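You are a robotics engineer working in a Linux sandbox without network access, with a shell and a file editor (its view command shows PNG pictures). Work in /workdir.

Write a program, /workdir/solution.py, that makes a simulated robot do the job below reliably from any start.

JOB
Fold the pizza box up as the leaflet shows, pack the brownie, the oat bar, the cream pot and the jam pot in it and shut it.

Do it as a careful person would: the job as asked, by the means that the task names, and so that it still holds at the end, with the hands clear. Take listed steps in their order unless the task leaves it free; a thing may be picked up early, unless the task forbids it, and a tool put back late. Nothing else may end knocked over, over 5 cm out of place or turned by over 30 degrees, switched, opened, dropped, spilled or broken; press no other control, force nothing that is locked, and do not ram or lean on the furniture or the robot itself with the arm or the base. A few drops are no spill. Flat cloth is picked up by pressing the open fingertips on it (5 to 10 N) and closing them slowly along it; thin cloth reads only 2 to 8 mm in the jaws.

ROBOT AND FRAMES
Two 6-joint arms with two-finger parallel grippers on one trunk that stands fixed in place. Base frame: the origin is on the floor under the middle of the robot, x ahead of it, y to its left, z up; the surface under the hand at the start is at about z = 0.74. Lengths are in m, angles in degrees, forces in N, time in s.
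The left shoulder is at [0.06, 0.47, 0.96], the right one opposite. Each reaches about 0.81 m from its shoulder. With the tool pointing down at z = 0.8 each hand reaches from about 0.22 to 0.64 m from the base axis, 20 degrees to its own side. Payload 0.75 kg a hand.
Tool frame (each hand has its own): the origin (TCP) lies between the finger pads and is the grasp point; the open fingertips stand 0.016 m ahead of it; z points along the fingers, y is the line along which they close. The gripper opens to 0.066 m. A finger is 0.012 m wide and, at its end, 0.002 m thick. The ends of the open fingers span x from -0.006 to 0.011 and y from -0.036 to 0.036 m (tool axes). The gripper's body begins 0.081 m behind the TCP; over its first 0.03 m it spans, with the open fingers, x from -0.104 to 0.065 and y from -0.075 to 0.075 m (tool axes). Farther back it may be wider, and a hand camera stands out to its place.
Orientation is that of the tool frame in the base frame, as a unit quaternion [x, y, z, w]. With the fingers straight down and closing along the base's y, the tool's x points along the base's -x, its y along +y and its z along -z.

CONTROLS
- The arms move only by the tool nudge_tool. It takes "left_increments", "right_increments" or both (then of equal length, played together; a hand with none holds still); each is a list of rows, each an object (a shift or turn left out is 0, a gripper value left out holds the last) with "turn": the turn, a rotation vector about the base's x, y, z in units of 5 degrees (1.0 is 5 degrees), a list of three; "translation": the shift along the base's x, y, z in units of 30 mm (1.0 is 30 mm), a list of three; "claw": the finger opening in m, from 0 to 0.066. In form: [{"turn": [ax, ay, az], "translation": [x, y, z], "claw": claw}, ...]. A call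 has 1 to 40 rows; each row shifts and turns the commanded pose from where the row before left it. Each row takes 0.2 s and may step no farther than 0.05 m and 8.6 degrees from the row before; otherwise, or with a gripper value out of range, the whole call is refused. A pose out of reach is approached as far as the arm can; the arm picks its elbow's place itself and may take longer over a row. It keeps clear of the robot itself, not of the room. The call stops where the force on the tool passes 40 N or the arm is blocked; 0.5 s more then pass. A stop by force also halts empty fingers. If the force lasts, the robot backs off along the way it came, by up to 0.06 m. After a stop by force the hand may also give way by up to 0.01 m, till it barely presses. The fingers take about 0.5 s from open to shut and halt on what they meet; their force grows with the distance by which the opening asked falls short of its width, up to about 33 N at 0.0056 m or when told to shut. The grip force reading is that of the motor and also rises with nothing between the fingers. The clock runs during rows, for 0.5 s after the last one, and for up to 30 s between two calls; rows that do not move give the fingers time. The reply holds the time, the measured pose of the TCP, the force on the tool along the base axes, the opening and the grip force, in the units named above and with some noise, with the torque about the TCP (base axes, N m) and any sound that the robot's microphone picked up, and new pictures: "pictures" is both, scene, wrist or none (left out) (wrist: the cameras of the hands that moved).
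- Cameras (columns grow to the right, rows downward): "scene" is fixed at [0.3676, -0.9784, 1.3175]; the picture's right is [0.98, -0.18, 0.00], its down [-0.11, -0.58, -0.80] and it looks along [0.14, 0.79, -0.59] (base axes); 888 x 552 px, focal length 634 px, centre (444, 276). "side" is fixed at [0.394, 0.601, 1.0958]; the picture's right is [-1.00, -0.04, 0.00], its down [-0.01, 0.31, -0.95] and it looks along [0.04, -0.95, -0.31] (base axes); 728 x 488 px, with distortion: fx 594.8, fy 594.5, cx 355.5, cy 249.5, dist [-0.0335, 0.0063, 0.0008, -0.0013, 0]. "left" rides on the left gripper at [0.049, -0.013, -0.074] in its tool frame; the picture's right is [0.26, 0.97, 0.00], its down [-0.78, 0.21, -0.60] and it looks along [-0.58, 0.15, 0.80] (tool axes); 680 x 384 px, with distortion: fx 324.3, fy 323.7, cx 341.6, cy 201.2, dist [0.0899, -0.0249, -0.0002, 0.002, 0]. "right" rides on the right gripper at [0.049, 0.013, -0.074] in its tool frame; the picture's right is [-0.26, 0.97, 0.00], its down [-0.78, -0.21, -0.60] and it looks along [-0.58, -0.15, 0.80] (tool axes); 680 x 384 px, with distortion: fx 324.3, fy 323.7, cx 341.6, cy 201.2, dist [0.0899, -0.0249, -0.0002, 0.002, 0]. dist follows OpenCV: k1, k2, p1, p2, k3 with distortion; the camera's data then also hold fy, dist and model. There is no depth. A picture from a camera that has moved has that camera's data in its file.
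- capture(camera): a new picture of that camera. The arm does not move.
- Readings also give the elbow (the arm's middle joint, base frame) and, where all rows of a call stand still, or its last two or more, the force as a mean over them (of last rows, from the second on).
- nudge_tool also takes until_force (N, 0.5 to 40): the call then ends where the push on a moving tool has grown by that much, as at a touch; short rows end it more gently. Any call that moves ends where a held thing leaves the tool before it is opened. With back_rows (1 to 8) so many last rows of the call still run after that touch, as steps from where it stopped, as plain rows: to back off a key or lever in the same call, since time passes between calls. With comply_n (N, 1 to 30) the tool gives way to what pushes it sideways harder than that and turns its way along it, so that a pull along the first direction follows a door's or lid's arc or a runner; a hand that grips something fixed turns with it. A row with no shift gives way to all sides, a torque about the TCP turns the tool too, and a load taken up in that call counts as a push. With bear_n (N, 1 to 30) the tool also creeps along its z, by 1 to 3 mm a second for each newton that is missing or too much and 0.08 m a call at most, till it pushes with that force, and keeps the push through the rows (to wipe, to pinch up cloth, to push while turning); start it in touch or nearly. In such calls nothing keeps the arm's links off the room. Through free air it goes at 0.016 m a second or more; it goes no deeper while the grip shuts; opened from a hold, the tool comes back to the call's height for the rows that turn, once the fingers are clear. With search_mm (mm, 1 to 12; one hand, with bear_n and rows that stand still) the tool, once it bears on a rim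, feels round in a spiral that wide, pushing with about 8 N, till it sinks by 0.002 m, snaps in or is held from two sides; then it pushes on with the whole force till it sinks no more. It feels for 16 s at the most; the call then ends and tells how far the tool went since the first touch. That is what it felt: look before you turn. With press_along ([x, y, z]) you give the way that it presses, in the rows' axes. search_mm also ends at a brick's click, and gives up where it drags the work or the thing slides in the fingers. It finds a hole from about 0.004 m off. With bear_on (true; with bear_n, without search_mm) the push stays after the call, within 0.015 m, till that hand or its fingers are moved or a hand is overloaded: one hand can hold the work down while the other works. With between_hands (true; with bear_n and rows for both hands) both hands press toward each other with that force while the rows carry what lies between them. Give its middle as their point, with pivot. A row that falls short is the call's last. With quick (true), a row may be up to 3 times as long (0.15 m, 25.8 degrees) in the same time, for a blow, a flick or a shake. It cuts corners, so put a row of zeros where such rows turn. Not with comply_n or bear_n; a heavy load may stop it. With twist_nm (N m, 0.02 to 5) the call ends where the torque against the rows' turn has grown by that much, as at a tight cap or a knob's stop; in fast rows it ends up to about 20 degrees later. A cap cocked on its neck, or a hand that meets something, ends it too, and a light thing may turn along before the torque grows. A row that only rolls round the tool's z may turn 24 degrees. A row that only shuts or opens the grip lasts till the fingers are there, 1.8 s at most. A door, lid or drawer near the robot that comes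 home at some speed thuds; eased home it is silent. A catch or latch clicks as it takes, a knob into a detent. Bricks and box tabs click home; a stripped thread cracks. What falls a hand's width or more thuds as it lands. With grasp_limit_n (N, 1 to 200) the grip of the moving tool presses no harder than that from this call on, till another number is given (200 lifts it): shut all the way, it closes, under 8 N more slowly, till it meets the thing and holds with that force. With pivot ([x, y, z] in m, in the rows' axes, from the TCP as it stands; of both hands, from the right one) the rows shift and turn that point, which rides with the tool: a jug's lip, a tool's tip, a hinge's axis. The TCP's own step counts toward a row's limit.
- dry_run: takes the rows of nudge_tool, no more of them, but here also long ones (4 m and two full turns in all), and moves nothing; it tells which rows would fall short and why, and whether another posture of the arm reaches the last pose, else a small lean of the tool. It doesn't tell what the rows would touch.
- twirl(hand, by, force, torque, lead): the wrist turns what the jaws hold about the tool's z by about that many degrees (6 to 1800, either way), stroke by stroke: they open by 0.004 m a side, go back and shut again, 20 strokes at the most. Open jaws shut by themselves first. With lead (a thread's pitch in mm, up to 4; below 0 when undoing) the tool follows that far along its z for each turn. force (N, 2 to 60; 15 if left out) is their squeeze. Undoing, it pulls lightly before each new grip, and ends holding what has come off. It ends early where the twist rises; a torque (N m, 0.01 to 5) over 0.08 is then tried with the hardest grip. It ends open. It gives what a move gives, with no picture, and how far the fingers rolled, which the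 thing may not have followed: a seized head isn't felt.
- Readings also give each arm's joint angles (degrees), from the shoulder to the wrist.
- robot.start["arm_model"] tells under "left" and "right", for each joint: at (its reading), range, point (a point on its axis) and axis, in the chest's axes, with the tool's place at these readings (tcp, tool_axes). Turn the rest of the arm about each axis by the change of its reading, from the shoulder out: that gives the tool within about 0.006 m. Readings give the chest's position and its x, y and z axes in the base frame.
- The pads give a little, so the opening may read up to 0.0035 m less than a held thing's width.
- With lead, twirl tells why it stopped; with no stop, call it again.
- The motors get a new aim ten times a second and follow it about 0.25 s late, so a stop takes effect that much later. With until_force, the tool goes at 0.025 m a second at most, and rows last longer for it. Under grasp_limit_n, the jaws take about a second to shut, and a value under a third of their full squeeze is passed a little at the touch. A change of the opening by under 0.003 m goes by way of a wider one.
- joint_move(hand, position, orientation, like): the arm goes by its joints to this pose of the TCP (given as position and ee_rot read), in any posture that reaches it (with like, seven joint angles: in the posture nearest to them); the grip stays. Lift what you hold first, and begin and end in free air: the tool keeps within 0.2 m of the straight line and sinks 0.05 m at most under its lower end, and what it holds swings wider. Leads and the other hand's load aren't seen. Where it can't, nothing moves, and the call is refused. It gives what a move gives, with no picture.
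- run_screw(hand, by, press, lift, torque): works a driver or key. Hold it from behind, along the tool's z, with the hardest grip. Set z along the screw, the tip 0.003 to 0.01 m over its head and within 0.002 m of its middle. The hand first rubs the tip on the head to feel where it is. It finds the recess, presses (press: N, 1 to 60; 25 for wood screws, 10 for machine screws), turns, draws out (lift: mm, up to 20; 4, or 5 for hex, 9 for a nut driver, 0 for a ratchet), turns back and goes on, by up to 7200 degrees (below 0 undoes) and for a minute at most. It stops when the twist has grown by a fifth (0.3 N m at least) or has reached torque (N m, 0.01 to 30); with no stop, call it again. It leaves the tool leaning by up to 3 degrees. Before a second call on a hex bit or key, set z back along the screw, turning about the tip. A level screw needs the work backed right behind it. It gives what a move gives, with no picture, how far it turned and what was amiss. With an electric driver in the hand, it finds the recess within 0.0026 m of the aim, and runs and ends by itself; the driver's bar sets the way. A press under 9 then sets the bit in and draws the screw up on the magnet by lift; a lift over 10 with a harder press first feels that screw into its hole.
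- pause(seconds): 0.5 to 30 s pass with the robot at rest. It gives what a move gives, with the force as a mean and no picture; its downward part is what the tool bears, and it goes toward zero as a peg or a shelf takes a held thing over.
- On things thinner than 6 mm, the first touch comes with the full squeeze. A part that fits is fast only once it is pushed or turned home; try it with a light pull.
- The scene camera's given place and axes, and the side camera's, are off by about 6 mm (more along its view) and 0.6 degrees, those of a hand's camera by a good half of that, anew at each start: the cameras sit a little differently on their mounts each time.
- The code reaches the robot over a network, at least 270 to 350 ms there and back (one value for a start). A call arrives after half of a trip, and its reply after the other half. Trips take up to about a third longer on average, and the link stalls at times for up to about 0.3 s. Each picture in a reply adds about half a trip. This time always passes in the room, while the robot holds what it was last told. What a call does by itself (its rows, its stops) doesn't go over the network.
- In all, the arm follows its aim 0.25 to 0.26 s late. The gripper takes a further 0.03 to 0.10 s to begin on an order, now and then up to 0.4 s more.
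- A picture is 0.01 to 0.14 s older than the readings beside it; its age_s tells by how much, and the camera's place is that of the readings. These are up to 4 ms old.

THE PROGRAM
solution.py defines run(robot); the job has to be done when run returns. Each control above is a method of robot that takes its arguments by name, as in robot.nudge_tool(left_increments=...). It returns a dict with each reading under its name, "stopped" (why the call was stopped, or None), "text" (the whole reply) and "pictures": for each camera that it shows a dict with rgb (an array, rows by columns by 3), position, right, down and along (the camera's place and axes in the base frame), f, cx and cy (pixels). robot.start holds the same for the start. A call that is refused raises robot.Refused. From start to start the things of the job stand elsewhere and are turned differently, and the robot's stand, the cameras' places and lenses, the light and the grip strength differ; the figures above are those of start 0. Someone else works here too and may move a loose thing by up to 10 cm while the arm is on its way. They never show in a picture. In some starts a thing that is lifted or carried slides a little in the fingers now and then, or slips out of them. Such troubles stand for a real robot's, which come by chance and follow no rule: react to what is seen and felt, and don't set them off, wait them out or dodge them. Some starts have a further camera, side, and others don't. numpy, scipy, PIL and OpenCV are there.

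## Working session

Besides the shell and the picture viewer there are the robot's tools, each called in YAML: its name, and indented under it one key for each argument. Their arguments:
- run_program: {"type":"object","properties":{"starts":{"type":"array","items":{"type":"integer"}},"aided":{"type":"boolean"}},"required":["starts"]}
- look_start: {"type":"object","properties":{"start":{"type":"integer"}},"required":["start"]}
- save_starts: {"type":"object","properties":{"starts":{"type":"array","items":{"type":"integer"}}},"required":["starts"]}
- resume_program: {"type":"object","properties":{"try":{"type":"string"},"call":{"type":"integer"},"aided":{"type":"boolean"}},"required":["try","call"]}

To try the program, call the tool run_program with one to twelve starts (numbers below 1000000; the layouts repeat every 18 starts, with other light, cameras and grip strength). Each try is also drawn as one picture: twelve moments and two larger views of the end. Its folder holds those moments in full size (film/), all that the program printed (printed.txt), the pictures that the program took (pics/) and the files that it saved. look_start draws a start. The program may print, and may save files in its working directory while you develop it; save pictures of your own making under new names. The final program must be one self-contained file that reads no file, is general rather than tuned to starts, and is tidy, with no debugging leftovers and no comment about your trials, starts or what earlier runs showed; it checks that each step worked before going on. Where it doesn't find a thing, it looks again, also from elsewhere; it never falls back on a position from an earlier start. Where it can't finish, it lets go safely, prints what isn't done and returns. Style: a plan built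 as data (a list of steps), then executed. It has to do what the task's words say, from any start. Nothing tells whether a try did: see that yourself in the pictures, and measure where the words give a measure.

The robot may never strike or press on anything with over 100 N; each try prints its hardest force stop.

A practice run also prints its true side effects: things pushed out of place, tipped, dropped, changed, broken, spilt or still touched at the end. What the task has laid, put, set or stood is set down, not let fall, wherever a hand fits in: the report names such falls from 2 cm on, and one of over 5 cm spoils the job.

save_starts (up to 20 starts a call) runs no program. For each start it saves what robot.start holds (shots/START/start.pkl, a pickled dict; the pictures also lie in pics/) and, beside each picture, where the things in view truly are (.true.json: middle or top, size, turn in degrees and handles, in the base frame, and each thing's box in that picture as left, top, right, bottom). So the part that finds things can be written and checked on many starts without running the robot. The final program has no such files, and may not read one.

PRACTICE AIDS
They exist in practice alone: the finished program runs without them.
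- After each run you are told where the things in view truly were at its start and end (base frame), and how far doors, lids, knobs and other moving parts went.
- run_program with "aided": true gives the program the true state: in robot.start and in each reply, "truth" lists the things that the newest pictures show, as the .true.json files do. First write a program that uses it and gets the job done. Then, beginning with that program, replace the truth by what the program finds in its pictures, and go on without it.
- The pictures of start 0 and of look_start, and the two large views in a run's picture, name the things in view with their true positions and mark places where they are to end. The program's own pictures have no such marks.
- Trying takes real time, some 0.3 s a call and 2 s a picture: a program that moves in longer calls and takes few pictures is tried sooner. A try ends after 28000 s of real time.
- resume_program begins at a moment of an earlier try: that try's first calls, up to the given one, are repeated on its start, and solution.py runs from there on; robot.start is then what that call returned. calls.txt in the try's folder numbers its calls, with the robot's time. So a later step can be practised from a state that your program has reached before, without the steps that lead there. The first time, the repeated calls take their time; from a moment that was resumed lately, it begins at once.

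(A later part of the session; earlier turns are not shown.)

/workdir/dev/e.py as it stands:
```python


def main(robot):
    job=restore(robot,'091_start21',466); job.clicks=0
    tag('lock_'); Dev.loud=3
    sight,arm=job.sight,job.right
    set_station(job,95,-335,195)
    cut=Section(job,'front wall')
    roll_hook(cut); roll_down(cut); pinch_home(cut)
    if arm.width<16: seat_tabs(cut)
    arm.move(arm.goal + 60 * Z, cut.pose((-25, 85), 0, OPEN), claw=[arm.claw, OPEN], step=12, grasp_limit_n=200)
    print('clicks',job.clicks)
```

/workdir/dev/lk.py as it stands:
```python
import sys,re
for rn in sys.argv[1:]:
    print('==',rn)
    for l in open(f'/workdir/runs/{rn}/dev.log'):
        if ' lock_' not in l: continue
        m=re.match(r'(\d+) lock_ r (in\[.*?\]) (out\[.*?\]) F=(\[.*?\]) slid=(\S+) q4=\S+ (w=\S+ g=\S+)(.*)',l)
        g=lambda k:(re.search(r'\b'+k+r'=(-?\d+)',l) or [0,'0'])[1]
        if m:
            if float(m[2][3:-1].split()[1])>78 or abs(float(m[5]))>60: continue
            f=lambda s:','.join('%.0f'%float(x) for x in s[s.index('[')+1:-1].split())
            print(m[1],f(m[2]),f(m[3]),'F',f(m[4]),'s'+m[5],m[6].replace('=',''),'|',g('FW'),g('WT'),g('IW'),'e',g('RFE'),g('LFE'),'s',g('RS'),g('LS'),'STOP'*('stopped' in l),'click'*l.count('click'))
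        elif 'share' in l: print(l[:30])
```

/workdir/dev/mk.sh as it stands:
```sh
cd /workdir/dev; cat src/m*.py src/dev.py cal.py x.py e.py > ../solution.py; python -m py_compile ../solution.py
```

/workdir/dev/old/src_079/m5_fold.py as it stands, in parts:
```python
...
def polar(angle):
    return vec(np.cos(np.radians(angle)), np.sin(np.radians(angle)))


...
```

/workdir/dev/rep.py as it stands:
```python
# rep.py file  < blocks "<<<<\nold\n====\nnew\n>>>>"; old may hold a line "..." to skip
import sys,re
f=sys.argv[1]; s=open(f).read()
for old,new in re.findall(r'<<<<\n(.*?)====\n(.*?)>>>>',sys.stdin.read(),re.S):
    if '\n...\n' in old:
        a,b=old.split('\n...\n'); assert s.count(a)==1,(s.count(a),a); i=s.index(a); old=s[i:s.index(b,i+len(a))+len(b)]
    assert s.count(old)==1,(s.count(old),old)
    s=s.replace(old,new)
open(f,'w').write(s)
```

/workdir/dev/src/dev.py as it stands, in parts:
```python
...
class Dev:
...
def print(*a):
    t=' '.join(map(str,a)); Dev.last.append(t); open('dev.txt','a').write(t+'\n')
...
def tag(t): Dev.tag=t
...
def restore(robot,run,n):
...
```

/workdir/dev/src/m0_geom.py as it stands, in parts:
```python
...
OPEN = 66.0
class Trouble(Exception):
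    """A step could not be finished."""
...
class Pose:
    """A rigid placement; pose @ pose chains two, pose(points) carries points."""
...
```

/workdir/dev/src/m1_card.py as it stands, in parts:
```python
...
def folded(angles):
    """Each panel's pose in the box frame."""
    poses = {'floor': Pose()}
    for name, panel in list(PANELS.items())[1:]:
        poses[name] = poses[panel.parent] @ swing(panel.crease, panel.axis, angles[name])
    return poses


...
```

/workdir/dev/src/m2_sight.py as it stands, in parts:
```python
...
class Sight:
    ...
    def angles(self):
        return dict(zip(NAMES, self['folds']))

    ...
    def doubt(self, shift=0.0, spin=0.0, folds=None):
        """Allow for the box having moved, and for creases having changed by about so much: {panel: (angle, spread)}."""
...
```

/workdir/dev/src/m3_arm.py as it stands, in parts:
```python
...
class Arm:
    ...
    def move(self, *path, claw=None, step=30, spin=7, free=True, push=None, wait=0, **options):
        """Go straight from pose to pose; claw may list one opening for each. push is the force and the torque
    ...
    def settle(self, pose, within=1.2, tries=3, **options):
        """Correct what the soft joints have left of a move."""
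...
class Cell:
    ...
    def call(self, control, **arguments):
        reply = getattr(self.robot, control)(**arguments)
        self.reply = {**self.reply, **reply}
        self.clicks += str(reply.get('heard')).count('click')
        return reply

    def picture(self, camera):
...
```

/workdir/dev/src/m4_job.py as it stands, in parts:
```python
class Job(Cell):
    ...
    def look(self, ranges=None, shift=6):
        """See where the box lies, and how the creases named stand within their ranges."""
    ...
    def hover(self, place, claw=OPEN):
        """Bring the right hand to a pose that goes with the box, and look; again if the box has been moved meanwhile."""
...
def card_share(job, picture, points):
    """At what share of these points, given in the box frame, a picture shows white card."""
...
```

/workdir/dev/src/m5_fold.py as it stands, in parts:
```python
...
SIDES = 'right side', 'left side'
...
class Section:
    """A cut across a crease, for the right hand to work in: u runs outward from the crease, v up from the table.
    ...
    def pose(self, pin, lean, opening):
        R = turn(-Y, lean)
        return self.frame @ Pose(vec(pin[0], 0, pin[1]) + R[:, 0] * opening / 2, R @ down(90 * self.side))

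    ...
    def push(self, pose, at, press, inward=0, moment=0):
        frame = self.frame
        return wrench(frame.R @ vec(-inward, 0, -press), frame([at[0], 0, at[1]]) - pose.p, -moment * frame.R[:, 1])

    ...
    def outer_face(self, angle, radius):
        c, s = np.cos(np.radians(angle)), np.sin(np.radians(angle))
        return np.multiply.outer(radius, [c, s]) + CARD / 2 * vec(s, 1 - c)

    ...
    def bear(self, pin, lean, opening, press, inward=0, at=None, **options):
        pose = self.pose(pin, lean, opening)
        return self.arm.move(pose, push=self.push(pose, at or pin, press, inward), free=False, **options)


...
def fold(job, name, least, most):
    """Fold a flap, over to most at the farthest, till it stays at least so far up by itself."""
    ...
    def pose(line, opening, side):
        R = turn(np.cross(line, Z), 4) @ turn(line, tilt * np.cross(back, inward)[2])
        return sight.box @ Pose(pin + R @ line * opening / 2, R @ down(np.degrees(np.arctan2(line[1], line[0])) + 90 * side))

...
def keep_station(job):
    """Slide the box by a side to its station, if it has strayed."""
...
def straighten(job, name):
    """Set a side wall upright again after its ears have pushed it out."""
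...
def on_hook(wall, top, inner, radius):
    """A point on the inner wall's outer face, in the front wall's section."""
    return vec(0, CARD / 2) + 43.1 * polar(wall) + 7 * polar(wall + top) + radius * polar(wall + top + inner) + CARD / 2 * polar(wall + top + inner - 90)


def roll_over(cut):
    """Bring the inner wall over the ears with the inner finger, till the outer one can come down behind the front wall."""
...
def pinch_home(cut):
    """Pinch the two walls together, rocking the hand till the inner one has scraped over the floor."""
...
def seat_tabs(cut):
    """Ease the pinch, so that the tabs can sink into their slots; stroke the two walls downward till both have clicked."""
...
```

```bash
cd /workdir/dev; python3 rep.py src/m5_fold.py <<'E'
<<<<
    arm.move(cut.pose((-37, 41), -12, 51), cut.pose((-38, 40), -12, 44), claw=[51, 44], step=3, wait=1)
====
    arm.move(cut.pose((-37, 41), -12, 51), cut.pose((-38, 40), -12, 44), claw=[51, 44], step=3, wait=1)
    roll_down(cut, [(34, -9, 39), (26, -5, 34), (17, 0, 28), (5, 7, 26)], 6)
>>>>
<<<<
    heel = cut.outer_face(wall, 35)
...
    press = 5
    for height, lean, opening in [(34, -9, 39), (26, -5, 34), (17, 0, 28), (5, 7, 26)]:
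====
    span = cut.outer_face(wall, 37) - on_hook(wall, top, inner, 40.7)
    first = max(-40, np.degrees(np.arctan2(span[1], span[0])) + 5)
    width = span @ polar(first)

    def grip(lean):
        return cut.pose(cut.outer_face(min(92, wall + 0.8 * (lean - first)), 37) - width * polar(lean), lean, width)

    job.hover(lambda: grip(first) @ Pose(-55 * Z))
    arm.move(grip(first) @ Pose(-55 * Z), grip(first) @ Pose(-20 * Z), grip(first), step=10)
    arm.settle(grip(first))
    arm.move(arm.goal, claw=0, wait=5, free=False, grasp_limit_n=8)
    arm.move(*map(grip, np.linspace(first, 20, 13)[1:]), push=cut.push(grip(20), (-20, 40), 5), free=False, wait=2)
    roll_down(cut, [(14, 16, 38), (5, 10, 30)], 10)


def roll_down(cut, stages, grip):
    """With the outer finger behind the front wall, lead the inner wall down past the ears in a light pinch,
    by stages of the inner fingertip's height, the lean and the opening."""
    press = 5
    for height, lean, opening in stages:
>>>>
<<<<
            cut.bear((2 - opening, height), lean, opening, press, claw=0, grasp_limit_n=6, step=3, wait=1)
====
            cut.bear((2 - opening, height), lean, opening, press, claw=0, grasp_limit_n=grip, step=3, wait=1)
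>>>>
<<<<
        roll_down(cut)
        pinch_home(cut)
        if arm.width < 16:
====
        pinch_home(cut)
        if 6 < arm.width < 16:
>>>>
E
sed -i 's/ roll_down(cut);//; s/if arm.width<16/if 6<arm.width<16/; s/Dev.loud=3/Dev.loud=3; Dev.split=0/; s/    roll_hook(cut);/    Dev.split=5; roll_hook(cut); Dev.split=0;/' e.py; sh mk.sh
```

```text
(no output)
```

resume_program:
  try: "091_start21"
  call: 466
  aided: true

```text
start 21: the program ran to its end; ended at 1031 s after 35 calls; force stops 0; side effects: none; picture: runs/094_start21/film.png
truly, at the start (base frame, m): pizza box middle [0.446, -0.155, 0.741], turned -164.0 degrees; brownie middle [0.643, 0.189, 0.757], turned -143.0 degrees; pizza box inside top [0.447, -0.156, 0.743], turned -164.0 degrees; oat bar middle [0.564, 0.14, 0.755], turned -60.0 degrees; cream pot middle [0.582, 0.281, 0.755], turned -147.0 degrees; jam pot middle [0.507, 0.231, 0.755], turned -147.0 degrees; pizza box right front ear middle [0.31, -0.074, 0.741], turned to -0.0 degrees (shut 90.0, open 0.0); pizza box right side middle [0.342, -0.185, 0.741], turned to 0.0 degrees (shut 90.0, open 0.0); pizza box front wall middle [0.415, -0.046, 0.741], turned to -0.0 degrees (shut 90.0, open 0.0); pizza box wall top middle [0.408, -0.022, 0.741], turned to 0.0 degrees (shut 90.0, open 0.0); pizza box inner wall middle [0.401, 0.001, 0.741], turned to 0.0 degrees (shut 90.0, open 0.0); pizza box right back ear middle [0.374, -0.293, 0.741], turned to 0.0 degrees (shut 90.0, open 0.0); pizza box back wall middle [0.478, -0.264, 0.741], turned to -0.0 degrees (shut 90.0, open 0.0); pizza box left front ear middle [0.518, -0.014, 0.741], turned to -0.0 degrees (shut 90.0, open 0.0); pizza box left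 side middle [0.55, -0.125, 0.741], turned to 0.0 degrees (shut 90.0, open 0.0); pizza box left back ear middle [0.581, -0.233, 0.741], turned to 0.0 degrees (shut 90.0, open 0.0)
truly, at the end (base frame, m): pizza box middle [0.41, -0.349, 0.741], turned -166.0 degrees; brownie middle [0.643, 0.189, 0.757], turned -143.0 degrees; pizza box inside top [0.411, -0.351, 0.743], turned -166.0 degrees; oat bar middle [0.564, 0.14, 0.755], turned -60.0 degrees; cream pot middle [0.582, 0.281, 0.755], turned -147.0 degrees; jam pot middle [0.507, 0.231, 0.755], turned -147.0 degrees; pizza box inner wall middle [0.381, -0.236, 0.802], turned to 29.3 degrees (shut 90.0, open 0.0); pizza box wall top middle [0.38, -0.233, 0.778], turned to 21.9 degrees (shut 90.0, open 0.0); pizza box front wall middle [0.384, -0.247, 0.758], turned to 50.2 degrees (shut 90.0, open 0.0); pizza box left front ear middle [0.448, -0.244, 0.766], turned to 81.0 degrees (shut 90.0, open 0.0); pizza box right front ear middle [0.328, -0.276, 0.765], turned to 83.5 degrees (shut 90.0, open 0.0); pizza box left side middle [0.497, -0.327, 0.763], turned to 82.7 degrees (shut 90.0, open 0.0); pizza box right side middle [0.325, -0.371, 0.763], turned to 85.7 degrees (shut 90.0, open 0.0); pizza box left back ear middle [0.495, -0.419, 0.766], turned to 88.9 degrees (shut 90.0, open 0.0); pizza box right back ear middle [0.371, -0.452, 0.765], turned to 86.5 degrees (shut 90.0, open 0.0); blue tea towel middle [0.4, 0.494, 0.767], its own corners [[0.459, 0.574, 0.75], [0.409, 0.527, 0.745], [0.318, 0.412, 0.746], [0.435, 0.505, 0.773]], 19% lying open
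truly, parts that move: pizza box right front ear turns from 90 (shut) to 0 (open) degrees: -0 at the start, -0 to 90.1 on the way, 83.5 at the end; pizza box right side turns from 90 (shut) to 0 (open) degrees: 0 at the start, 0 to 89.3 on the way, 85.7 at the end; pizza box front wall turns from 90 (shut) to 0 (open) degrees: -0 at the start, -0 to 90.6 on the way, 50.2 at the end; pizza box wall top turns from 90 (shut) to 0 (open) degrees: 0 at the start, 0 to 65.1 on the way, 21.9 at the end; pizza box inner wall turns from 90 (shut) to 0 (open) degrees: 0 at the start, 0 to 56.3 on the way, 29.3 at the end; pizza box right back ear turns from 90 (shut) to 0 (open) degrees: 0 at the start, 0 to 86.6 on the way, 86.5 at the end; pizza box back wall turns from 90 (shut) to 0 (open) degrees: -0 at the start, -1.7 to 1.3 on the way, 0 at the end; pizza box left front ear turns from 90 (shut) to 0 (open) degrees: -0 at the start, -0 to 101 on the way, 81 at the end
clicks 0
END FW=50 IW=29 LBE=89 LFE=81 LS=83 RBE=86 RFE=84 RS=86 WT=22 box=[ 410. -349.  741.] -166.0 tilt=0
```

```bash
cd /workdir/dev; python3 lk.py 094_start21 | tail -n +7; tail -3 ../runs/094_start21/dev.log
```

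```text
475 -14,30 -12,30 F -4,-5,0 s-6 w2.0 g27 | 48 53 41 e 83 82 s 86 85  
476 -26,31 0,29 F -2,-2,-3 s-6 w30.0 g0 | 48 53 41 e 83 82 s 86 85  
486 -5,74 45,32 F 4,-3,0 s10 w66.0 g0 | 48 53 41 e 83 82 s 86 85  
487 -19,63 32,21 F 3,-2,2 s10 w66.0 g0 | 48 53 41 e 83 82 s 86 85  
488 -18,64 33,21 F -5,4,2 s10 w66.0 g0 | 48 53 41 e 83 82 s 86 85  
489 -16,64 35,22 F -5,7,2 s10 w66.0 g0 | 48 53 41 e 83 82 s 86 85  
490 -19,62 32,19 F 5,-6,-3 s10 w66.0 g0 | 48 53 41 e 83 82 s 86 85  
491 -11,55 24,26 F 2,-3,1 s9 w46.0 g7 | 47 53 42 e 83 82 s 86 85  
492 -11,55 24,26 F 2,-3,-0 s9 w46.0 g7 | 47 53 42 e 83 82 s 86 85  
493 -29,44 15,32 F 5,-8,-1 s-1 w45.2 g5 | 53 64 49 e 84 87 s 86 84  
494 -41,29 1,36 F 1,-7,-1 s-9 w43.2 g7 | 69 65 50 e 87 101 s 87 88  
495 -40,21 -1,36 F 1,-3,2 s-10 w42.0 g7 | 73 64 56 e 89 101 s 89 92  
496 -36,16 3,28 F -3,7,9 s-8 w40.8 g7 | 71 64 56 e 88 88 s 89 89  
497 -36,16 4,28 F -2,8,7 s-8 w40.8 g8 | 70 64 56 e 88 88 s 89 89  
498 -28,7 2,13 F 0,-1,0 s-22 w30.4 g2 | 51 65 41 e 85 83 s 87 84 STOP 
499 -17,15 -14,15 F -4,5,11 s-8 w2.8 g26 | 91 6 15 e 90 90 s 86 83  
500 lock_ r in[-25.   83.1] out[41.  82.9] F=[-1.  4. -2.] slid=-14 q4=3,53 w=66.0 g=0   FW=50 IW=29 LBE=89 LFE=81 LS=83 RBE=86 RFE=84 RS=86 WT=22 box=[ 410. -349.  741.] -166.0 tilt=0
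clicks 0
END FW=50 IW=29 LBE=89 LFE=81 LS=83 RBE=86 RFE=84 RS=86 WT=22 box=[ 410. -349.  741.] -166.0 tilt=0
```

```bash
cd /workdir/dev; python3 rep.py src/m5_fold.py <<'E'
<<<<
    span = cut.outer_face(wall, 37) - on_hook(wall, top, inner, 40.7)
    first = max(-40, np.degrees(np.arctan2(span[1], span[0])) + 5)
====
    span = cut.outer_face(wall, 38) - on_hook(wall, top, inner, 40.7)
    first = max(-50, np.degrees(np.arctan2(span[1], span[0])) + 3)
>>>>
<<<<
        return cut.pose(cut.outer_face(min(92, wall + 0.8 * (lean - first)), 37) - width * polar(lean), lean, width)
====
        return cut.pose(cut.outer_face(min(92, wall + 0.8 * (lean - first)), 38) - width * polar(lean), lean, width)
>>>>
<<<<
    arm.move(arm.goal, claw=0, wait=5, free=False, grasp_limit_n=8)
...
    roll_down(cut, [(14, 16, 38), (5, 10, 30)], 10)
====
    arm.move(arm.goal, claw=0, wait=5, free=False, grasp_limit_n=18)
    arm.move(*map(grip, np.linspace(first, 20, 15)[1:]), push=cut.push(grip(20), (-20, 40), 5), free=False, wait=2)
    roll_down(cut, [(14, 18, 38), (5, 12, 30)], 16)
>>>>
E
sh mk.sh
```

```text
(no output)
```

resume_program:
  try: "091_start21"
  call: 466
  aided: true

```text
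start 21: the program ran to its end; ended at 1038 s after 39 calls; force stops 2, the hardest at 48 N; side effects: none; picture: runs/095_start21/film.png
truly, at the start (base frame, m): pizza box middle [0.446, -0.155, 0.741], turned -164.0 degrees; brownie middle [0.643, 0.189, 0.757], turned -143.0 degrees; pizza box inside top [0.447, -0.156, 0.743], turned -164.0 degrees; oat bar middle [0.564, 0.14, 0.755], turned -60.0 degrees; cream pot middle [0.582, 0.281, 0.755], turned -147.0 degrees; jam pot middle [0.507, 0.231, 0.755], turned -147.0 degrees; pizza box right front ear middle [0.31, -0.074, 0.741], turned to -0.0 degrees (shut 90.0, open 0.0); pizza box right side middle [0.342, -0.185, 0.741], turned to 0.0 degrees (shut 90.0, open 0.0); pizza box front wall middle [0.415, -0.046, 0.741], turned to -0.0 degrees (shut 90.0, open 0.0); pizza box wall top middle [0.408, -0.022, 0.741], turned to 0.0 degrees (shut 90.0, open 0.0); pizza box inner wall middle [0.401, 0.001, 0.741], turned to 0.0 degrees (shut 90.0, open 0.0); pizza box right back ear middle [0.374, -0.293, 0.741], turned to 0.0 degrees (shut 90.0, open 0.0); pizza box back wall middle [0.478, -0.264, 0.741], turned to -0.0 degrees (shut 90.0, open 0.0); pizza box left front ear middle [0.518, -0.014, 0.741], turned to -0.0 degrees (shut 90.0, open 0.0); pizza box left side middle [0.55, -0.125, 0.741], turned to 0.0 degrees (shut 90.0, open 0.0); pizza box left back ear middle [0.581, -0.233, 0.741], turned to 0.0 degrees (shut 90.0, open 0.0)
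truly, at the end (base frame, m): pizza box middle [0.412, -0.373, 0.741], turned -165.0 degrees; brownie middle [0.643, 0.189, 0.757], turned -143.0 degrees; pizza box inside top [0.412, -0.374, 0.743], turned -165.0 degrees; oat bar middle [0.564, 0.14, 0.755], turned -60.0 degrees; cream pot middle [0.582, 0.281, 0.755], turned -147.0 degrees; jam pot middle [0.507, 0.231, 0.755], turned -147.0 degrees; pizza box inner wall middle [0.379, -0.248, 0.781], turned to 30.9 degrees (shut 90.0, open 0.0); pizza box wall top middle [0.378, -0.243, 0.758], turned to 57.2 degrees (shut 90.0, open 0.0); pizza box front wall middle [0.383, -0.264, 0.748], turned to 17.3 degrees (shut 90.0, open 0.0); pizza box left front ear middle [0.448, -0.265, 0.766], turned to 75.4 degrees (shut 90.0, open 0.0); pizza box right front ear middle [0.329, -0.299, 0.765], turned to 81.4 degrees (shut 90.0, open 0.0); pizza box left side middle [0.498, -0.35, 0.763], turned to 84.0 degrees (shut 90.0, open 0.0); pizza box right side middle [0.327, -0.395, 0.763], turned to 86.5 degrees (shut 90.0, open 0.0); blue tea towel middle [0.4, 0.494, 0.767], its own corners [[0.459, 0.574, 0.75], [0.409, 0.527, 0.745], [0.318, 0.412, 0.746], [0.435, 0.505, 0.773]], 19% lying open; pizza box left back ear middle [0.497, -0.442, 0.765], turned to 88.7 degrees (shut 90.0, open 0.0); pizza box right back ear middle [0.373, -0.476, 0.764], turned to 86.3 degrees (shut 90.0, open 0.0)
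truly, parts that move: pizza box right front ear turns from 90 (shut) to 0 (open) degrees: -0 at the start, -0 to 88.8 on the way, 81.4 at the end; pizza box right side turns from 90 (shut) to 0 (open) degrees: 0 at the start, 0 to 88.5 on the way, 86.5 at the end; pizza box front wall turns from 90 (shut) to 0 (open) degrees: -0 at the start, -0 to 71.8 on the way, 17.3 at the end; pizza box wall top turns from 90 (shut) to 0 (open) degrees: 0 at the start, 0 to 101.2 on the way, 57.2 at the end; pizza box inner wall turns from 90 (shut) to 0 (open) degrees: 0 at the start, 0 to 70.1 on the way, 30.9 at the end; pizza box right back ear turns from 90 (shut) to 0 (open) degrees: 0 at the start, 0 to 86.6 on the way, 86.3 at the end; pizza box back wall turns from 90 (shut) to 0 (open) degrees: -0 at the start, -1.4 to 0.8 on the way, -1.4 at the end; pizza box left front ear turns from 90 (shut) to 0 (open) degrees: -0 at the start, -0 to 114.9 on the way, 75.4 at the end
clicks 0
END BW=-1 FW=17 IW=31 LBE=89 LFE=75 LS=84 RBE=86 RFE=81 RS=86 WT=57 box=[ 412. -373.  741.] -165.0 tilt=0
```

```bash
cd /workdir/dev; python3 lk.py 095_start21 | tail -n +9; tail -3 ../runs/095_start21/dev.log
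```

```text
487 -13,71 32,23 F -1,1,-5 s9 w66.0 g0 | 48 53 41 e 84 82 s 86 85  
488 -5,66 27,32 F 2,-2,-1 s3 w46.0 g15 | 37 52 54 e 82 79 s 86 85  
489 -5,66 27,33 F 3,-2,0 s3 w45.6 g15 | 37 52 54 e 82 79 s 86 84  
490 -26,52 16,35 F 4,-6,0 s-3 w44.8 g16 | 52 52 66 e 87 93 s 86 84  
491 -40,39 4,40 F 3,-7,0 s-3 w44.4 g15 | 72 49 70 e 89 115 s 88 92  
492 -39,25 -1,40 F 1,-1,2 s-9 w40.8 g16 | 72 49 70 e 88 113 s 88 92  
493 -40,25 -2,39 F 1,-1,4 s-10 w40.8 g15 | 72 50 70 e 88 113 s 88 92  
494 -24,20 -6,26 F -0,1,4 s-31 w19.6 g12 | 48 58 36 e 84 82 s 87 85 STOP 
495 -23,20 -6,25 F 1,4,26 s-31 w18.4 g16 | 48 60 33 e 84 82 s 87 84  
496 -24,19 -6,25 F 2,0,26 s-31 w18.4 g16 | 48 60 32 e 84 82 s 87 84  
497 -24,19 -6,25 F 3,0,32 s-31 w18.4 g16 | 48 61 32 e 84 82 s 87 84  
498 -24,19 -6,25 F 1,3,35 s-31 w18.4 g16 | 48 63 30 e 84 82 s 87 84  
499 -23,20 -5,25 F -0,1,5 s-31 w18.4 g16 | 46 64 28 e 83 81 s 87 84 STOP 
500 -21,19 -3,23 F -0,1,5 s-31 w18.8 g17 | 43 65 28 e 83 80 s 86 84 STOP 
501 -19,3 -3,7 F 1,6,28 s-38 w16.8 g16 | 1 101 28 e 82 76 s 86 84  
502 -19,3 -3,7 F 0,7,28 s-38 w16.8 g15 | 1 101 27 e 82 76 s 86 84  
503 -9,5 -6,6 F -1,6,2 s-45 w3.6 g9 | 2 80 23 e 81 75 s 86 84  
504 lock_ r in[-27.   79.4] out[39.  79.1] F=[-1.  1. -5.] slid=-40 q4=3,53 w=66.0 g=0   BW=-1 FW=17 IW=31 LBE=89 LFE=75 LS=84 RBE=86 RFE=81 RS=86 WT=57 box=[ 412. -373.  741.] -165.0 tilt=0
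clicks 0
END BW=-1 FW=17 IW=31 LBE=89 LFE=75 LS=84 RBE=86 RFE=81 RS=86 WT=57 box=[ 412. -373.  741.] -165.0 tilt=0
```

```bash
cd /workdir/dev; python3 rep.py src/m5_fold.py <<'E'
<<<<
    roll_down(cut, [(34, -9, 39), (26, -5, 34), (17, 0, 28), (5, 7, 26)], 6)
...
    for height, lean, opening in stages:
====


def roll_down(cut):
    """With the outer finger behind the front wall, lead the inner wall down past the ears in a light pinch."""
    press = 5
    for height, lean, opening in [(34, -9, 39), (26, -5, 34), (17, 0, 28), (5, 7, 26)]:
>>>>
<<<<
            cut.bear((2 - opening, height), lean, opening, press, claw=0, grasp_limit_n=grip, step=3, wait=1)
====
            cut.bear((2 - opening, height), lean, opening, press, claw=0, grasp_limit_n=6, step=3, wait=1)
>>>>
<<<<
def lock_front(job):
...
    raise Trouble('the tabs do not stay in their slots')
====
def let_walls_go(cut):
    arm = cut.arm
    arm.move(arm.goal, claw=min(OPEN, arm.width + 11), wait=3, free=False, grasp_limit_n=200)
    arm.move(arm.goal + 75 * Z, cut.pose((-25, 105), 0, OPEN), claw=[arm.claw, OPEN], step=12)


def see_hook(job, top, inner):
    """See how the unlocked front walls stand, thought to be about so far bent."""
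    job.sight.doubt(folds={'front wall': (50, 1), 'wall top': (top, 1), 'inner wall': (inner, 1), 'right front ear': (84, 2), 'left front ear': (84, 2)})
    job.look({'front wall': (5, 75), 'wall top': (5, 75), 'inner wall': (-2, 70)}, 12)


def unroll(cut):
    """Open out walls that have sprung back into a hook, by pinching them from within and without."""
    job, arm = cut.job, cut.arm
    job.hover(lambda: cut.pose((-22, 105), 0, OPEN))
    arm.move(cut.pose((-22, 80), 0, OPEN), cut.pose((-22, 20), 0, OPEN), step=12)
    arm.move(cut.pose((-12, 20), 8, 25), claw=25, free=False, wait=3)
    arm.move(cut.pose((-1.5, 28), 0, 3), claw=0, free=False, step=5, wait=3)
    job.call('pause', seconds=10)
    arm.move(cut.pose((-12, 28), 0, 50), claw=50, free=False, step=4, wait=2)
    let_walls_go(cut)
    see_hook(job, 20, 28)


def lock_front(job):
    """Roll the front wall over the ears and lock its tabs in the floor. Left unlocked, it would lean out over the table."""
    sight = job.sight
    for _ in range(5):
        for side in SIDES:
            straighten(job, side)
        cut, job.clicks = Section(job, 'front wall'), 0
        roll_over(cut)
        roll_down(cut)
        pinch_home(cut)
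        if 6 < cut.arm.width < 16:
            seat_tabs(cut)
        let_walls_go(cut)
        sight.doubt(folds={'front wall': (89.5, 0.5), 'wall top': (81, 1), 'inner wall': (99, 1), 'right front ear': (88, 2), 'left front ear': (88, 2)})
        job.look(dict.fromkeys(SIDES, (80, 94)), 12)
        leaning = folded({**sight.angles, 'front wall': 55})['front wall'](np.mgrid[-70:71:7, -133:-120:3, 0:1].reshape(3, -1).T)
        if card_share(job, job.picture('right'), leaning) < 0.4:
            return
        see_hook(job, 55, 25)
        keep_station(job)
        fold(job, 'front wall', 40, 93)
        if sight.angles['wall top'] + sight.angles['inner wall'] > 70:
            unroll(Section(job, 'front wall'))
        keep_station(job)
    raise Trouble('the tabs do not stay in their slots')
>>>>
E
cat > e.py <<'E'


def main(robot):
    job=restore(robot,'091_start21',466); job.clicks=0
    tag('lock_'); Dev.loud=3
    sight,arm=job.sight,job.right
    keep_station(job)
    unroll(Section(job,'front wall'))
    keep_station(job)
    lock_front(job)
    print('clicks',job.clicks)
E
sh mk.sh
```

```text
(no output)
```

resume_program:
  try: "091_start21"
  call: 466
  aided: true

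```text
start 21: the program ran to its end; ended at 1318 s after 166 calls; force stops 0; side effects: none; picture: runs/096_start21/film.png
truly, at the start (base frame, m): pizza box middle [0.446, -0.155, 0.741], turned -164.0 degrees; brownie middle [0.643, 0.189, 0.757], turned -143.0 degrees; pizza box inside top [0.447, -0.156, 0.743], turned -164.0 degrees; oat bar middle [0.564, 0.14, 0.755], turned -60.0 degrees; cream pot middle [0.582, 0.281, 0.755], turned -147.0 degrees; jam pot middle [0.507, 0.231, 0.755], turned -147.0 degrees; pizza box right front ear middle [0.31, -0.074, 0.741], turned to -0.0 degrees (shut 90.0, open 0.0); pizza box right side middle [0.342, -0.185, 0.741], turned to 0.0 degrees (shut 90.0, open 0.0); pizza box front wall middle [0.415, -0.046, 0.741], turned to -0.0 degrees (shut 90.0, open 0.0); pizza box wall top middle [0.408, -0.022, 0.741], turned to 0.0 degrees (shut 90.0, open 0.0); pizza box inner wall middle [0.401, 0.001, 0.741], turned to 0.0 degrees (shut 90.0, open 0.0); pizza box right back ear middle [0.374, -0.293, 0.741], turned to 0.0 degrees (shut 90.0, open 0.0); pizza box back wall middle [0.478, -0.264, 0.741], turned to -0.0 degrees (shut 90.0, open 0.0); pizza box left front ear middle [0.518, -0.014, 0.741], turned to -0.0 degrees (shut 90.0, open 0.0); pizza box left side middle [0.55, -0.125, 0.741], turned to 0.0 degrees (shut 90.0, open 0.0); pizza box left back ear middle [0.581, -0.233, 0.741], turned to 0.0 degrees (shut 90.0, open 0.0)
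truly, at the end (base frame, m): pizza box middle [0.401, -0.292, 0.742], turned 169.0 degrees; brownie middle [0.643, 0.189, 0.757], turned -143.0 degrees; pizza box inside top [0.401, -0.293, 0.743], turned 169.0 degrees; oat bar middle [0.564, 0.14, 0.755], turned -60.0 degrees; cream pot middle [0.582, 0.281, 0.755], turned -147.0 degrees; jam pot middle [0.507, 0.231, 0.755], turned -147.0 degrees; pizza box wall top middle [0.419, -0.205, 0.785], turned to 80.1 degrees (shut 90.0, open 0.0); pizza box front wall middle [0.419, -0.202, 0.763], turned to 89.4 degrees (shut 90.0, open 0.0); pizza box inner wall middle [0.418, -0.209, 0.765], turned to 98.8 degrees (shut 90.0, open 0.0); pizza box left front ear middle [0.477, -0.217, 0.764], turned to 89.5 degrees (shut 90.0, open 0.0); pizza box right front ear middle [0.36, -0.193, 0.764], turned to 89.5 degrees (shut 90.0, open 0.0); pizza box left side middle [0.487, -0.309, 0.763], turned to 88.6 degrees (shut 90.0, open 0.0); pizza box right side middle [0.316, -0.275, 0.763], turned to 88.6 degrees (shut 90.0, open 0.0); pizza box left back ear middle [0.445, -0.391, 0.764], turned to 88.5 degrees (shut 90.0, open 0.0); pizza box right back ear middle [0.322, -0.368, 0.764], turned to 86.1 degrees (shut 90.0, open 0.0); blue tea towel middle [0.4, 0.494, 0.767], its own corners [[0.459, 0.574, 0.75], [0.409, 0.527, 0.745], [0.318, 0.412, 0.746], [0.435, 0.505, 0.773]], 19% lying open
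truly, parts that move: pizza box right front ear turns from 90 (shut) to 0 (open) degrees: -0 at the start, -0 to 103.3 on the way, 89.5 at the end; pizza box right side turns from 90 (shut) to 0 (open) degrees: 0 at the start, 0 to 92.1 on the way, 88.6 at the end; pizza box front wall turns from 90 (shut) to 0 (open) degrees: -0 at the start, -0 to 91.8 on the way, 89.4 at the end; pizza box wall top turns from 90 (shut) to 0 (open) degrees: 0 at the start, 0 to 88.2 on the way, 80.1 at the end; pizza box inner wall turns from 90 (shut) to 0 (open) degrees: 0 at the start, 0 to 109.8 on the way, 98.8 at the end; pizza box right back ear turns from 90 (shut) to 0 (open) degrees: 0 at the start, 0 to 86.6 on the way, 86.1 at the end; pizza box back wall turns from 90 (shut) to 0 (open) degrees: -0 at the start, -0.3 to 0.5 on the way, -0.1 at the end; pizza box left front ear turns from 90 (shut) to 0 (open) degrees: -0 at the start, -0 to 98.2 on the way, 89.5 at the end
clicks 2
END FW=89 IW=99 LBE=88 LFE=90 LS=89 RBE=86 RFE=90 RS=89 WT=80 box=[ 401. -292.  742.] 169.0 tilt=0
```

```bash
cd /workdir/dev; python3 lk.py 096_start21 | grep -v "w30.0\|w2.[04] g27" | head -70; grep "see\|TROUB\|clicks" ../runs/096_start21/dev.log | cut -c1-120
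```

```text
== 096_start21
481 -22,21 44,21 F 3,-2,3 s9 w66.0 g0 | 48 53 41 e 84 82 s 86 85  
482 -13,16 12,19 F 7,-7,-3 s-13 w25.2 g0 | 44 53 39 e 82 81 s 86 84  
483 -3,31 1,31 F -8,5,5 s-1 w4.0 g27 | 77 13 13 e 87 87 s 84 82  
485 -13,28 38,28 F -6,6,1 s0 w50.4 g0 | 49 29 26 e 82 80 s 84 82  
486 -17,28 45,27 F -5,5,1 s0 w61.6 g0 | 49 29 26 e 82 80 s 84 82  
516 -18,60 37,78 F 0,1,2 s5 w58.0 g0 | 59 57 43 e 85 84 s 86 83  
517 -29,54 29,59 F -6,6,3 s3 w58.0 g0 | 66 61 45 e 86 90 s 86 83  
518 -34,46 23,38 F -8,6,4 s3 w58.0 g0 | 73 62 51 e 89 96 s 86 87  
519 -38,40 19,28 F -7,4,4 s3 w58.0 g0 | 78 65 52 e 92 97 s 88 90  
520 -39,36 4,26 F 5,-3,-3 s-12 w44.0 g0 | 53 42 36 e 85 84 s 87 85  
521 -37,27 -5,22 F 8,-7,-3 s-22 w32.0 g0 | 51 42 36 e 85 83 s 87 85  
522 -22,24 -12,23 F 6,-6,-0 s-31 w10.0 g18 | 49 31 27 e 84 82 s 86 84  
523 -17,24 -5,24 F 6,-4,4 s-27 w11.6 g7 | 47 37 26 e 83 81 s 86 83  
524 -16,24 -5,24 F 7,-6,6 s-27 w11.6 g8 | 47 37 26 e 83 81 s 86 83  
525 -17,23 -5,24 F 5,-3,8 s-27 w12.0 g5 | 46 38 26 e 83 80 s 86 83  
526 -17,23 -5,23 F 6,-4,15 s-27 w12.0 g6 | 46 38 26 e 83 80 s 86 83  
527 -16,23 -4,23 F 9,-7,16 s-27 w12.0 g6 | 46 40 26 e 83 80 s 86 83  
528 -23,4 -6,6 F 5,-3,19 s-43 w17.2 g6 | 1 82 27 e 82 76 s 86 83  
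529 -10,7 -8,7 F -6,4,2 s-45 w2.8 g27 | 3 80 21 e 82 75 s 86 83  
530 -14,6 -1,8 F -4,3,2 s-47 w14.0 g1 | 4 49 31 e 81 75 s 86 83  
  share 534 lock_ 0.99 FW=16 I
540 -12,29 19,26 F -2,-1,3 s1 w30.4 g0 | 16 42 31 e 81 75 s 86 83  
541 -13,28 18,25 F 5,5,2 s1 w30.4 g0 | 16 42 31 e 81 75 s 86 83  
542 -14,28 17,26 F 2,1,-4 s1 w30.4 g0 | 16 42 31 e 81 75 s 86 83  
543 -14,30 16,28 F -5,-3,-3 s1 w30.4 g0 | 16 42 31 e 81 75 s 86 83  
553 -19,14 47,14 F 2,-1,2 s7 w66.0 g0 | 16 42 31 e 81 75 s 85 83  
554 -19,9 47,8 F -0,0,3 s7 w66.0 g0 | 16 42 31 e 81 75 s 85 83  
555 -18,5 48,4 F -4,4,3 s7 w66.0 g0 | 16 42 31 e 81 75 s 85 83  
556 -17,3 49,3 F 8,-7,25 s7 w65.6 g0 | 16 42 31 e 81 75 s 85 83  
557 -17,4 41,4 F 15,-7,23 s7 w57.6 g11 | 17 66 31 e 81 75 s 85 83  
558 -18,4 38,13 F 14,-9,22 s6 w56.0 g9 | 31 63 31 e 81 75 s 85 83  
559 -18,4 30,24 F 14,-9,21 s6 w52.4 g2 | 50 58 31 e 82 79 s 84 80  
560 -19,5 17,34 F 9,-5,21 s5 w46.8 g2 | 74 53 31 e 87 85 s 83 79  
561 -18,5 17,35 F -0,-1,2 s5 w46.0 g0 | 74 50 31 e 87 86 s 83 79 STOP 
562 -19,4 23,42 F -3,5,16 s4 w56.8 g0 | 55 45 31 e 83 80 s 83 79  
566 -26,18 40,17 F 2,-1,3 s7 w66.0 g0 | 32 42 32 e 82 76 s 83 79  
567 -24,8 42,8 F -7,5,3 s7 w66.0 g0 | 32 42 32 e 82 76 s 83 79  
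568 -22,5 44,4 F -3,2,3 s7 w66.0 g0 | 32 42 32 e 82 76 s 83 79  
569 -22,4 44,3 F 7,-7,24 s7 w65.6 g0 | 32 42 32 e 82 76 s 83 79  
570 -23,4 29,12 F 14,-8,22 s6 w52.8 g0 | 50 44 32 e 82 77 s 83 78  
571 -24,4 22,22 F 11,-8,22 s5 w48.8 g0 | 67 44 32 e 85 83 s 83 78  
572 -25,4 6,32 F 8,-5,21 s4 w41.6 g0 | 91 40 32 e 99 98 s 83 79  
574 -25,5 23,47 F -11,7,19 s4 w64.4 g0 | 53 40 32 e 82 79 s 82 79  
603 16,77 67,106 F -5,6,1 s6 w58.0 g0 | 51 40 32 e 85 83 s 87 85  
604 16,77 66,106 F 1,-1,-3 s6 w58.0 g0 | 51 40 32 e 85 83 s 87 85  
605 8,72 58,101 F 6,-7,-2 s6 w58.0 g0 | 51 42 34 e 85 83 s 87 85  
606 -4,71 47,100 F 6,-7,-4 s2 w58.0 g0 | 54 45 36 e 85 83 s 87 84  
607 -19,61 36,79 F -5,6,2 s-0 w58.0 g0 | 58 56 42 e 86 84 s 86 84  
608 -30,53 28,58 F -6,5,1 s-1 w58.0 g0 | 65 62 46 e 86 86 s 86 84  
609 -34,46 23,38 F -7,5,6 s-1 w58.4 g0 | 71 63 51 e 90 91 s 87 87  
610 -38,40 19,28 F -6,4,3 s-1 w58.0 g0 | 76 66 53 e 88 88 s 89 89  
611 -38,37 5,27 F 8,-6,-2 s4 w44.4 g0 | 77 68 54 e 89 89 s 89 89  
612 -36,32 0,26 F 8,-5,0 s3 w36.8 g4 | 80 64 65 e 89 89 s 89 89  
613 -31,24 -2,22 F 6,-5,0 s3 w28.8 g3 | 86 73 71 e 89 89 s 89 89  
614 -23,16 -4,16 F 5,-5,0 s2 w19.2 g6 | 88 88 74 e 90 90 s 89 89  
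615 -21,14 0,17 F 2,-2,4 s4 w21.6 g6 | 89 87 75 e 90 90 s 89 89  
616 -21,14 0,16 F 2,-3,12 s4 w21.6 g6 | 89 87 75 e 90 90 s 89 89  
617 -22,11 -1,14 F 2,-1,15 s4 w22.0 g8 | 90 83 79 e 90 90 s 89 89  
618 -25,4 -3,6 F 5,-5,12 s2 w22.4 g5 | 90 82 81 e 90 90 s 89 89  
619 -16,6 -7,7 F -4,4,1 s-1 w8.8 g27 | 90 70 110 e 90 90 s 88 88  
620 -18,4 -10,4 F -4,4,13 s-3 w8.8 g6 | 90 76 105 e 90 90 s 88 88  
621 -22,5 -4,5 F -2,2,-2 s-4 w18.0 g0 | 90 75 103 e 90 90 s 88 88  
622 -21,23 -3,23 F -1,1,-5 s-4 w18.0 g0 | 90 75 103 e 90 90 s 88 88  
623 -16,25 -7,25 F -1,0,-0 s-0 w8.8 g12 | 90 76 104 e 90 90 s 88 88  
624 -15,19 -6,19 F 0,1,19 s-0 w8.8 g13 | 90 81 100 e 90 90 s 89 89  clickclick
625 -15,12 -6,12 F -3,2,18 s-0 w8.8 g12 | 90 81 100 e 90 90 s 89 89  
626 -20,6 -2,6 F 0,-0,-2 s-0 w17.6 g0 | 89 80 99 e 90 90 s 89 89  
627 -25,6 4,6 F -0,1,-3 s-0 w28.8 g0 | 89 80 99 e 90 90 s 89 89  
  share 631 lock_ 0.00 FW=89 I
  see 469 lock_  WT=74/53 IW=20/41 box=[ 398. -320.  169.] e=[-0.  -9.1] t=966
  see 477 lock_  WT=74/53 IW=20/41 RS=85/86 box=[ 401. -275.  169.] e=[ 1.1 -8.2] t=982
  see 480 lock_  WT=73/53 IW=21/41 box=[ 401. -276.  169.] e=[ 0.7 -8.9] t=989
  see 489 lock_  FW=53/49 WT=14/29 IW=36/26 box=[ 402. -283.  168.] e=[ 0.4 -7.1] t=1017
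  see 492 lock_  WT=15/29 IW=36/26 box=[ 402. -284.  169.] e=[-0.4 -7.8] t=1024
  see 499 lock_  FW=53/48 WT=14/29 IW=36/26 RS=85/87 box=[ 406. -283.  168.] e=[ 1.6 -8.8] t=1038
  see 502 lock_  FW=53/48 WT=14/29 IW=36/26 box=[ 405. -283.  168.] e=[ 1.3 -8.7] t=1044
  see 509 lock_  FW=53/47 WT=14/29 IW=36/26 LS=86/85 box=[ 408. -282.  168.] e=[ 1.7 -7.8] t=1059
  see 512 lock_  FW=53/47 WT=14/29 IW=36/26 box=[ 407. -282.  168.] e=[ 1.4 -8. ] t=1067
  see 533 lock_  FW=89/16 WT=81/42 IW=99/31 RS=85/86 RFE=88/81 LS=83/83 LFE=88/75 box=[ 392. -335.  167.] e=[-1.1 -7.7] 
  see 536 lock_  FW=14/16 WT=59/42 IW=16/31 LFE=84/75 box=[ 392. -334.  167.] e=[-1.1 -7.3] t=1109
  see 539 lock_  WT=58/42 IW=15/31 LFE=84/75 box=[ 392. -335.  167.] e=[-1.2 -7.8] t=1121
  see 549 lock_  WT=57/42 IW=15/31 RS=84/85 LFE=84/75 box=[ 402. -280.  169.] e=[ 0.2 -7.7] t=1140
  see 552 lock_  WT=56/42 IW=16/31 LFE=84/75 box=[ 401. -279.  169.] e=[-0.7 -7.2] t=1146
  see 565 lock_  FW=32/32 WT=56/42 IW=18/32 RS=83/83 LS=79/79 LFE=84/76 box=[ 398. -291.  169.] e=[-1.3 -6.4] t=1172
  see 577 lock_  FW=53/52 WT=51/40 IW=18/32 RS=81/82 LS=79/79 LFE=84/79 box=[ 397. -294.  169.] e=[-1.2 -7. ] t=1203
  see 580 lock_  WT=51/40 IW=18/32 LFE=84/79 box=[ 398. -295.  169.] e=[-0.5 -7.8] t=1210
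  see 587 lock_  WT=51/40 IW=18/32 RS=86/87 LFE=84/79 box=[ 401. -294.  169.] e=[-1.  -7.9] t=1225
  see 590 lock_  WT=51/40 IW=18/32 LFE=84/79 box=[ 401. -294.  169.] e=[-0.6 -8.1] t=1231
  see 597 lock_  WT=51/40 IW=18/32 LS=84/85 box=[ 402. -293.  169.] e=[ 0.  -6.7] t=1245
  see 600 lock_  WT=51/40 IW=18/32 box=[ 401. -292.  169.] e=[-0.7 -6.1] t=1253
  see 630 lock_  RS=88/89 LS=89/89 box=[ 400. -300.  168.] e=[-0.8 -7.8] t=1314
clicks 2
```

```bash
cd /workdir/dev; ls; wc -l src/*.py final.py e_full.py; cat mk.sh; cat final.py; cat e_full.py
```

```text
a.png
all0.png
all1.png
an1.py
an14.py
an14b.py
an14c.py
an14d.py
an14e.py
an2.py
b.png
bench.py
bench2.py
bench3.py
cal.py
dry.py
e.py
e1.py
e_full.py
e_tog.py
f00.png
f04.png
f05.png
f06.png
f07.png
f08.png
f09.png
f10.png
f11.png
f12.png
f13.png
f14.png
f15.png
f16.png
final.py
fit0.py
g1.py
kin.py
lag0.npy
lag13.npy
lag7.npy
lib0.py
lib1.py
lk.py
m1_old.py
meas0.pkl
meas13.pkl
meas7.pkl
mk.sh
mont.py
off.py
old
old_m4.py
p0.py
p1.py
p2.py
pnp0.pkl
reach.py
rep.py
snk.pkl
src
t1.py
t10.py
t11.py
t12.py
t13.py
t14.py
t15.py
t16.py
t17.py
t18.py
t19.py
t2.py
t20.py
t21.py
t22.py
t23.py
t24.py
t25.py
t26.py
t27.py
t28.py
t29.py
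t3.py
t30.py
t31.py
t32.py
t33.py
t34.py
t35.py
t36.py
t4.py
t5.py
t6.py
t7.py
t8.py
t9.py
tau0.npz
tau13.npz
tau7.npz
top.py
tv.py
util.py
v.py
x.py
x_old.py
x_old2.py
x_old3.py
x_old4.py
  100 src/dev.py
  115 src/m0_geom.py
  109 src/m1_card.py
  343 src/m2_sight.py
  169 src/m3_arm.py
   92 src/m4_job.py
  399 src/m5_fold.py
  145 src/m6_lid.py
   83 src/m7_a_snack.py
  164 src/m7_pack.py
   31 src/m8_plan.py
   28 final.py
    5 e_full.py
 1783 total
cd /workdir/dev; cat src/m*.py src/dev.py cal.py x.py e.py > ../solution.py; python -m py_compile ../solution.py


def withdraw(arm):
    """Set down what a hand carries, let go and get clear."""
    arm.anchor()
    if arm.claw == 0 and arm.width > 25:
        arm.move(Pose([*arm.goal.p[:2], arm.job.sight.box.p[2] + 7], arm.goal.R), step=5, until_force=8)
    arm.move(arm.goal, claw=min(OPEN, arm.width + 12), wait=3, grasp_limit_n=200)
    arm.move(arm.goal @ Pose(-60 * Z), step=12)
    arm.park()


def run(robot):
    job = Job(robot)
    for number, (step, *details) in enumerate(PLAN):
        try:
            step(job, *details)
        except (Trouble, robot.Refused) as reason:
            print(f'Stopped: {reason}. Not done:')
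            for step, *details in PLAN[number:]:
                print('-', step.__name__.replace('_', ' '), *(detail for detail in details if isinstance(detail, str)))
            for arm in (job.left, job.right):
                try:
                    withdraw(arm)
                except (Trouble, robot.Refused) as reason:
                    print(f'The {arm.name} hand stays where it is: {reason}.')
            return
    print('The box is folded, packed and shut.')
def main(robot):
    job=Job(robot); Dev.th={t['name']:t for t in robot.start.get('truth',[])}
    steps(job,PLAN[:1]); print('edge',job.edge)
    steps(job,PLAN[1:],('lock_front','lift_lid','raise_lid','tuck_flap','press_lid','hold_front'))
    job.call('pause',seconds=10)
```

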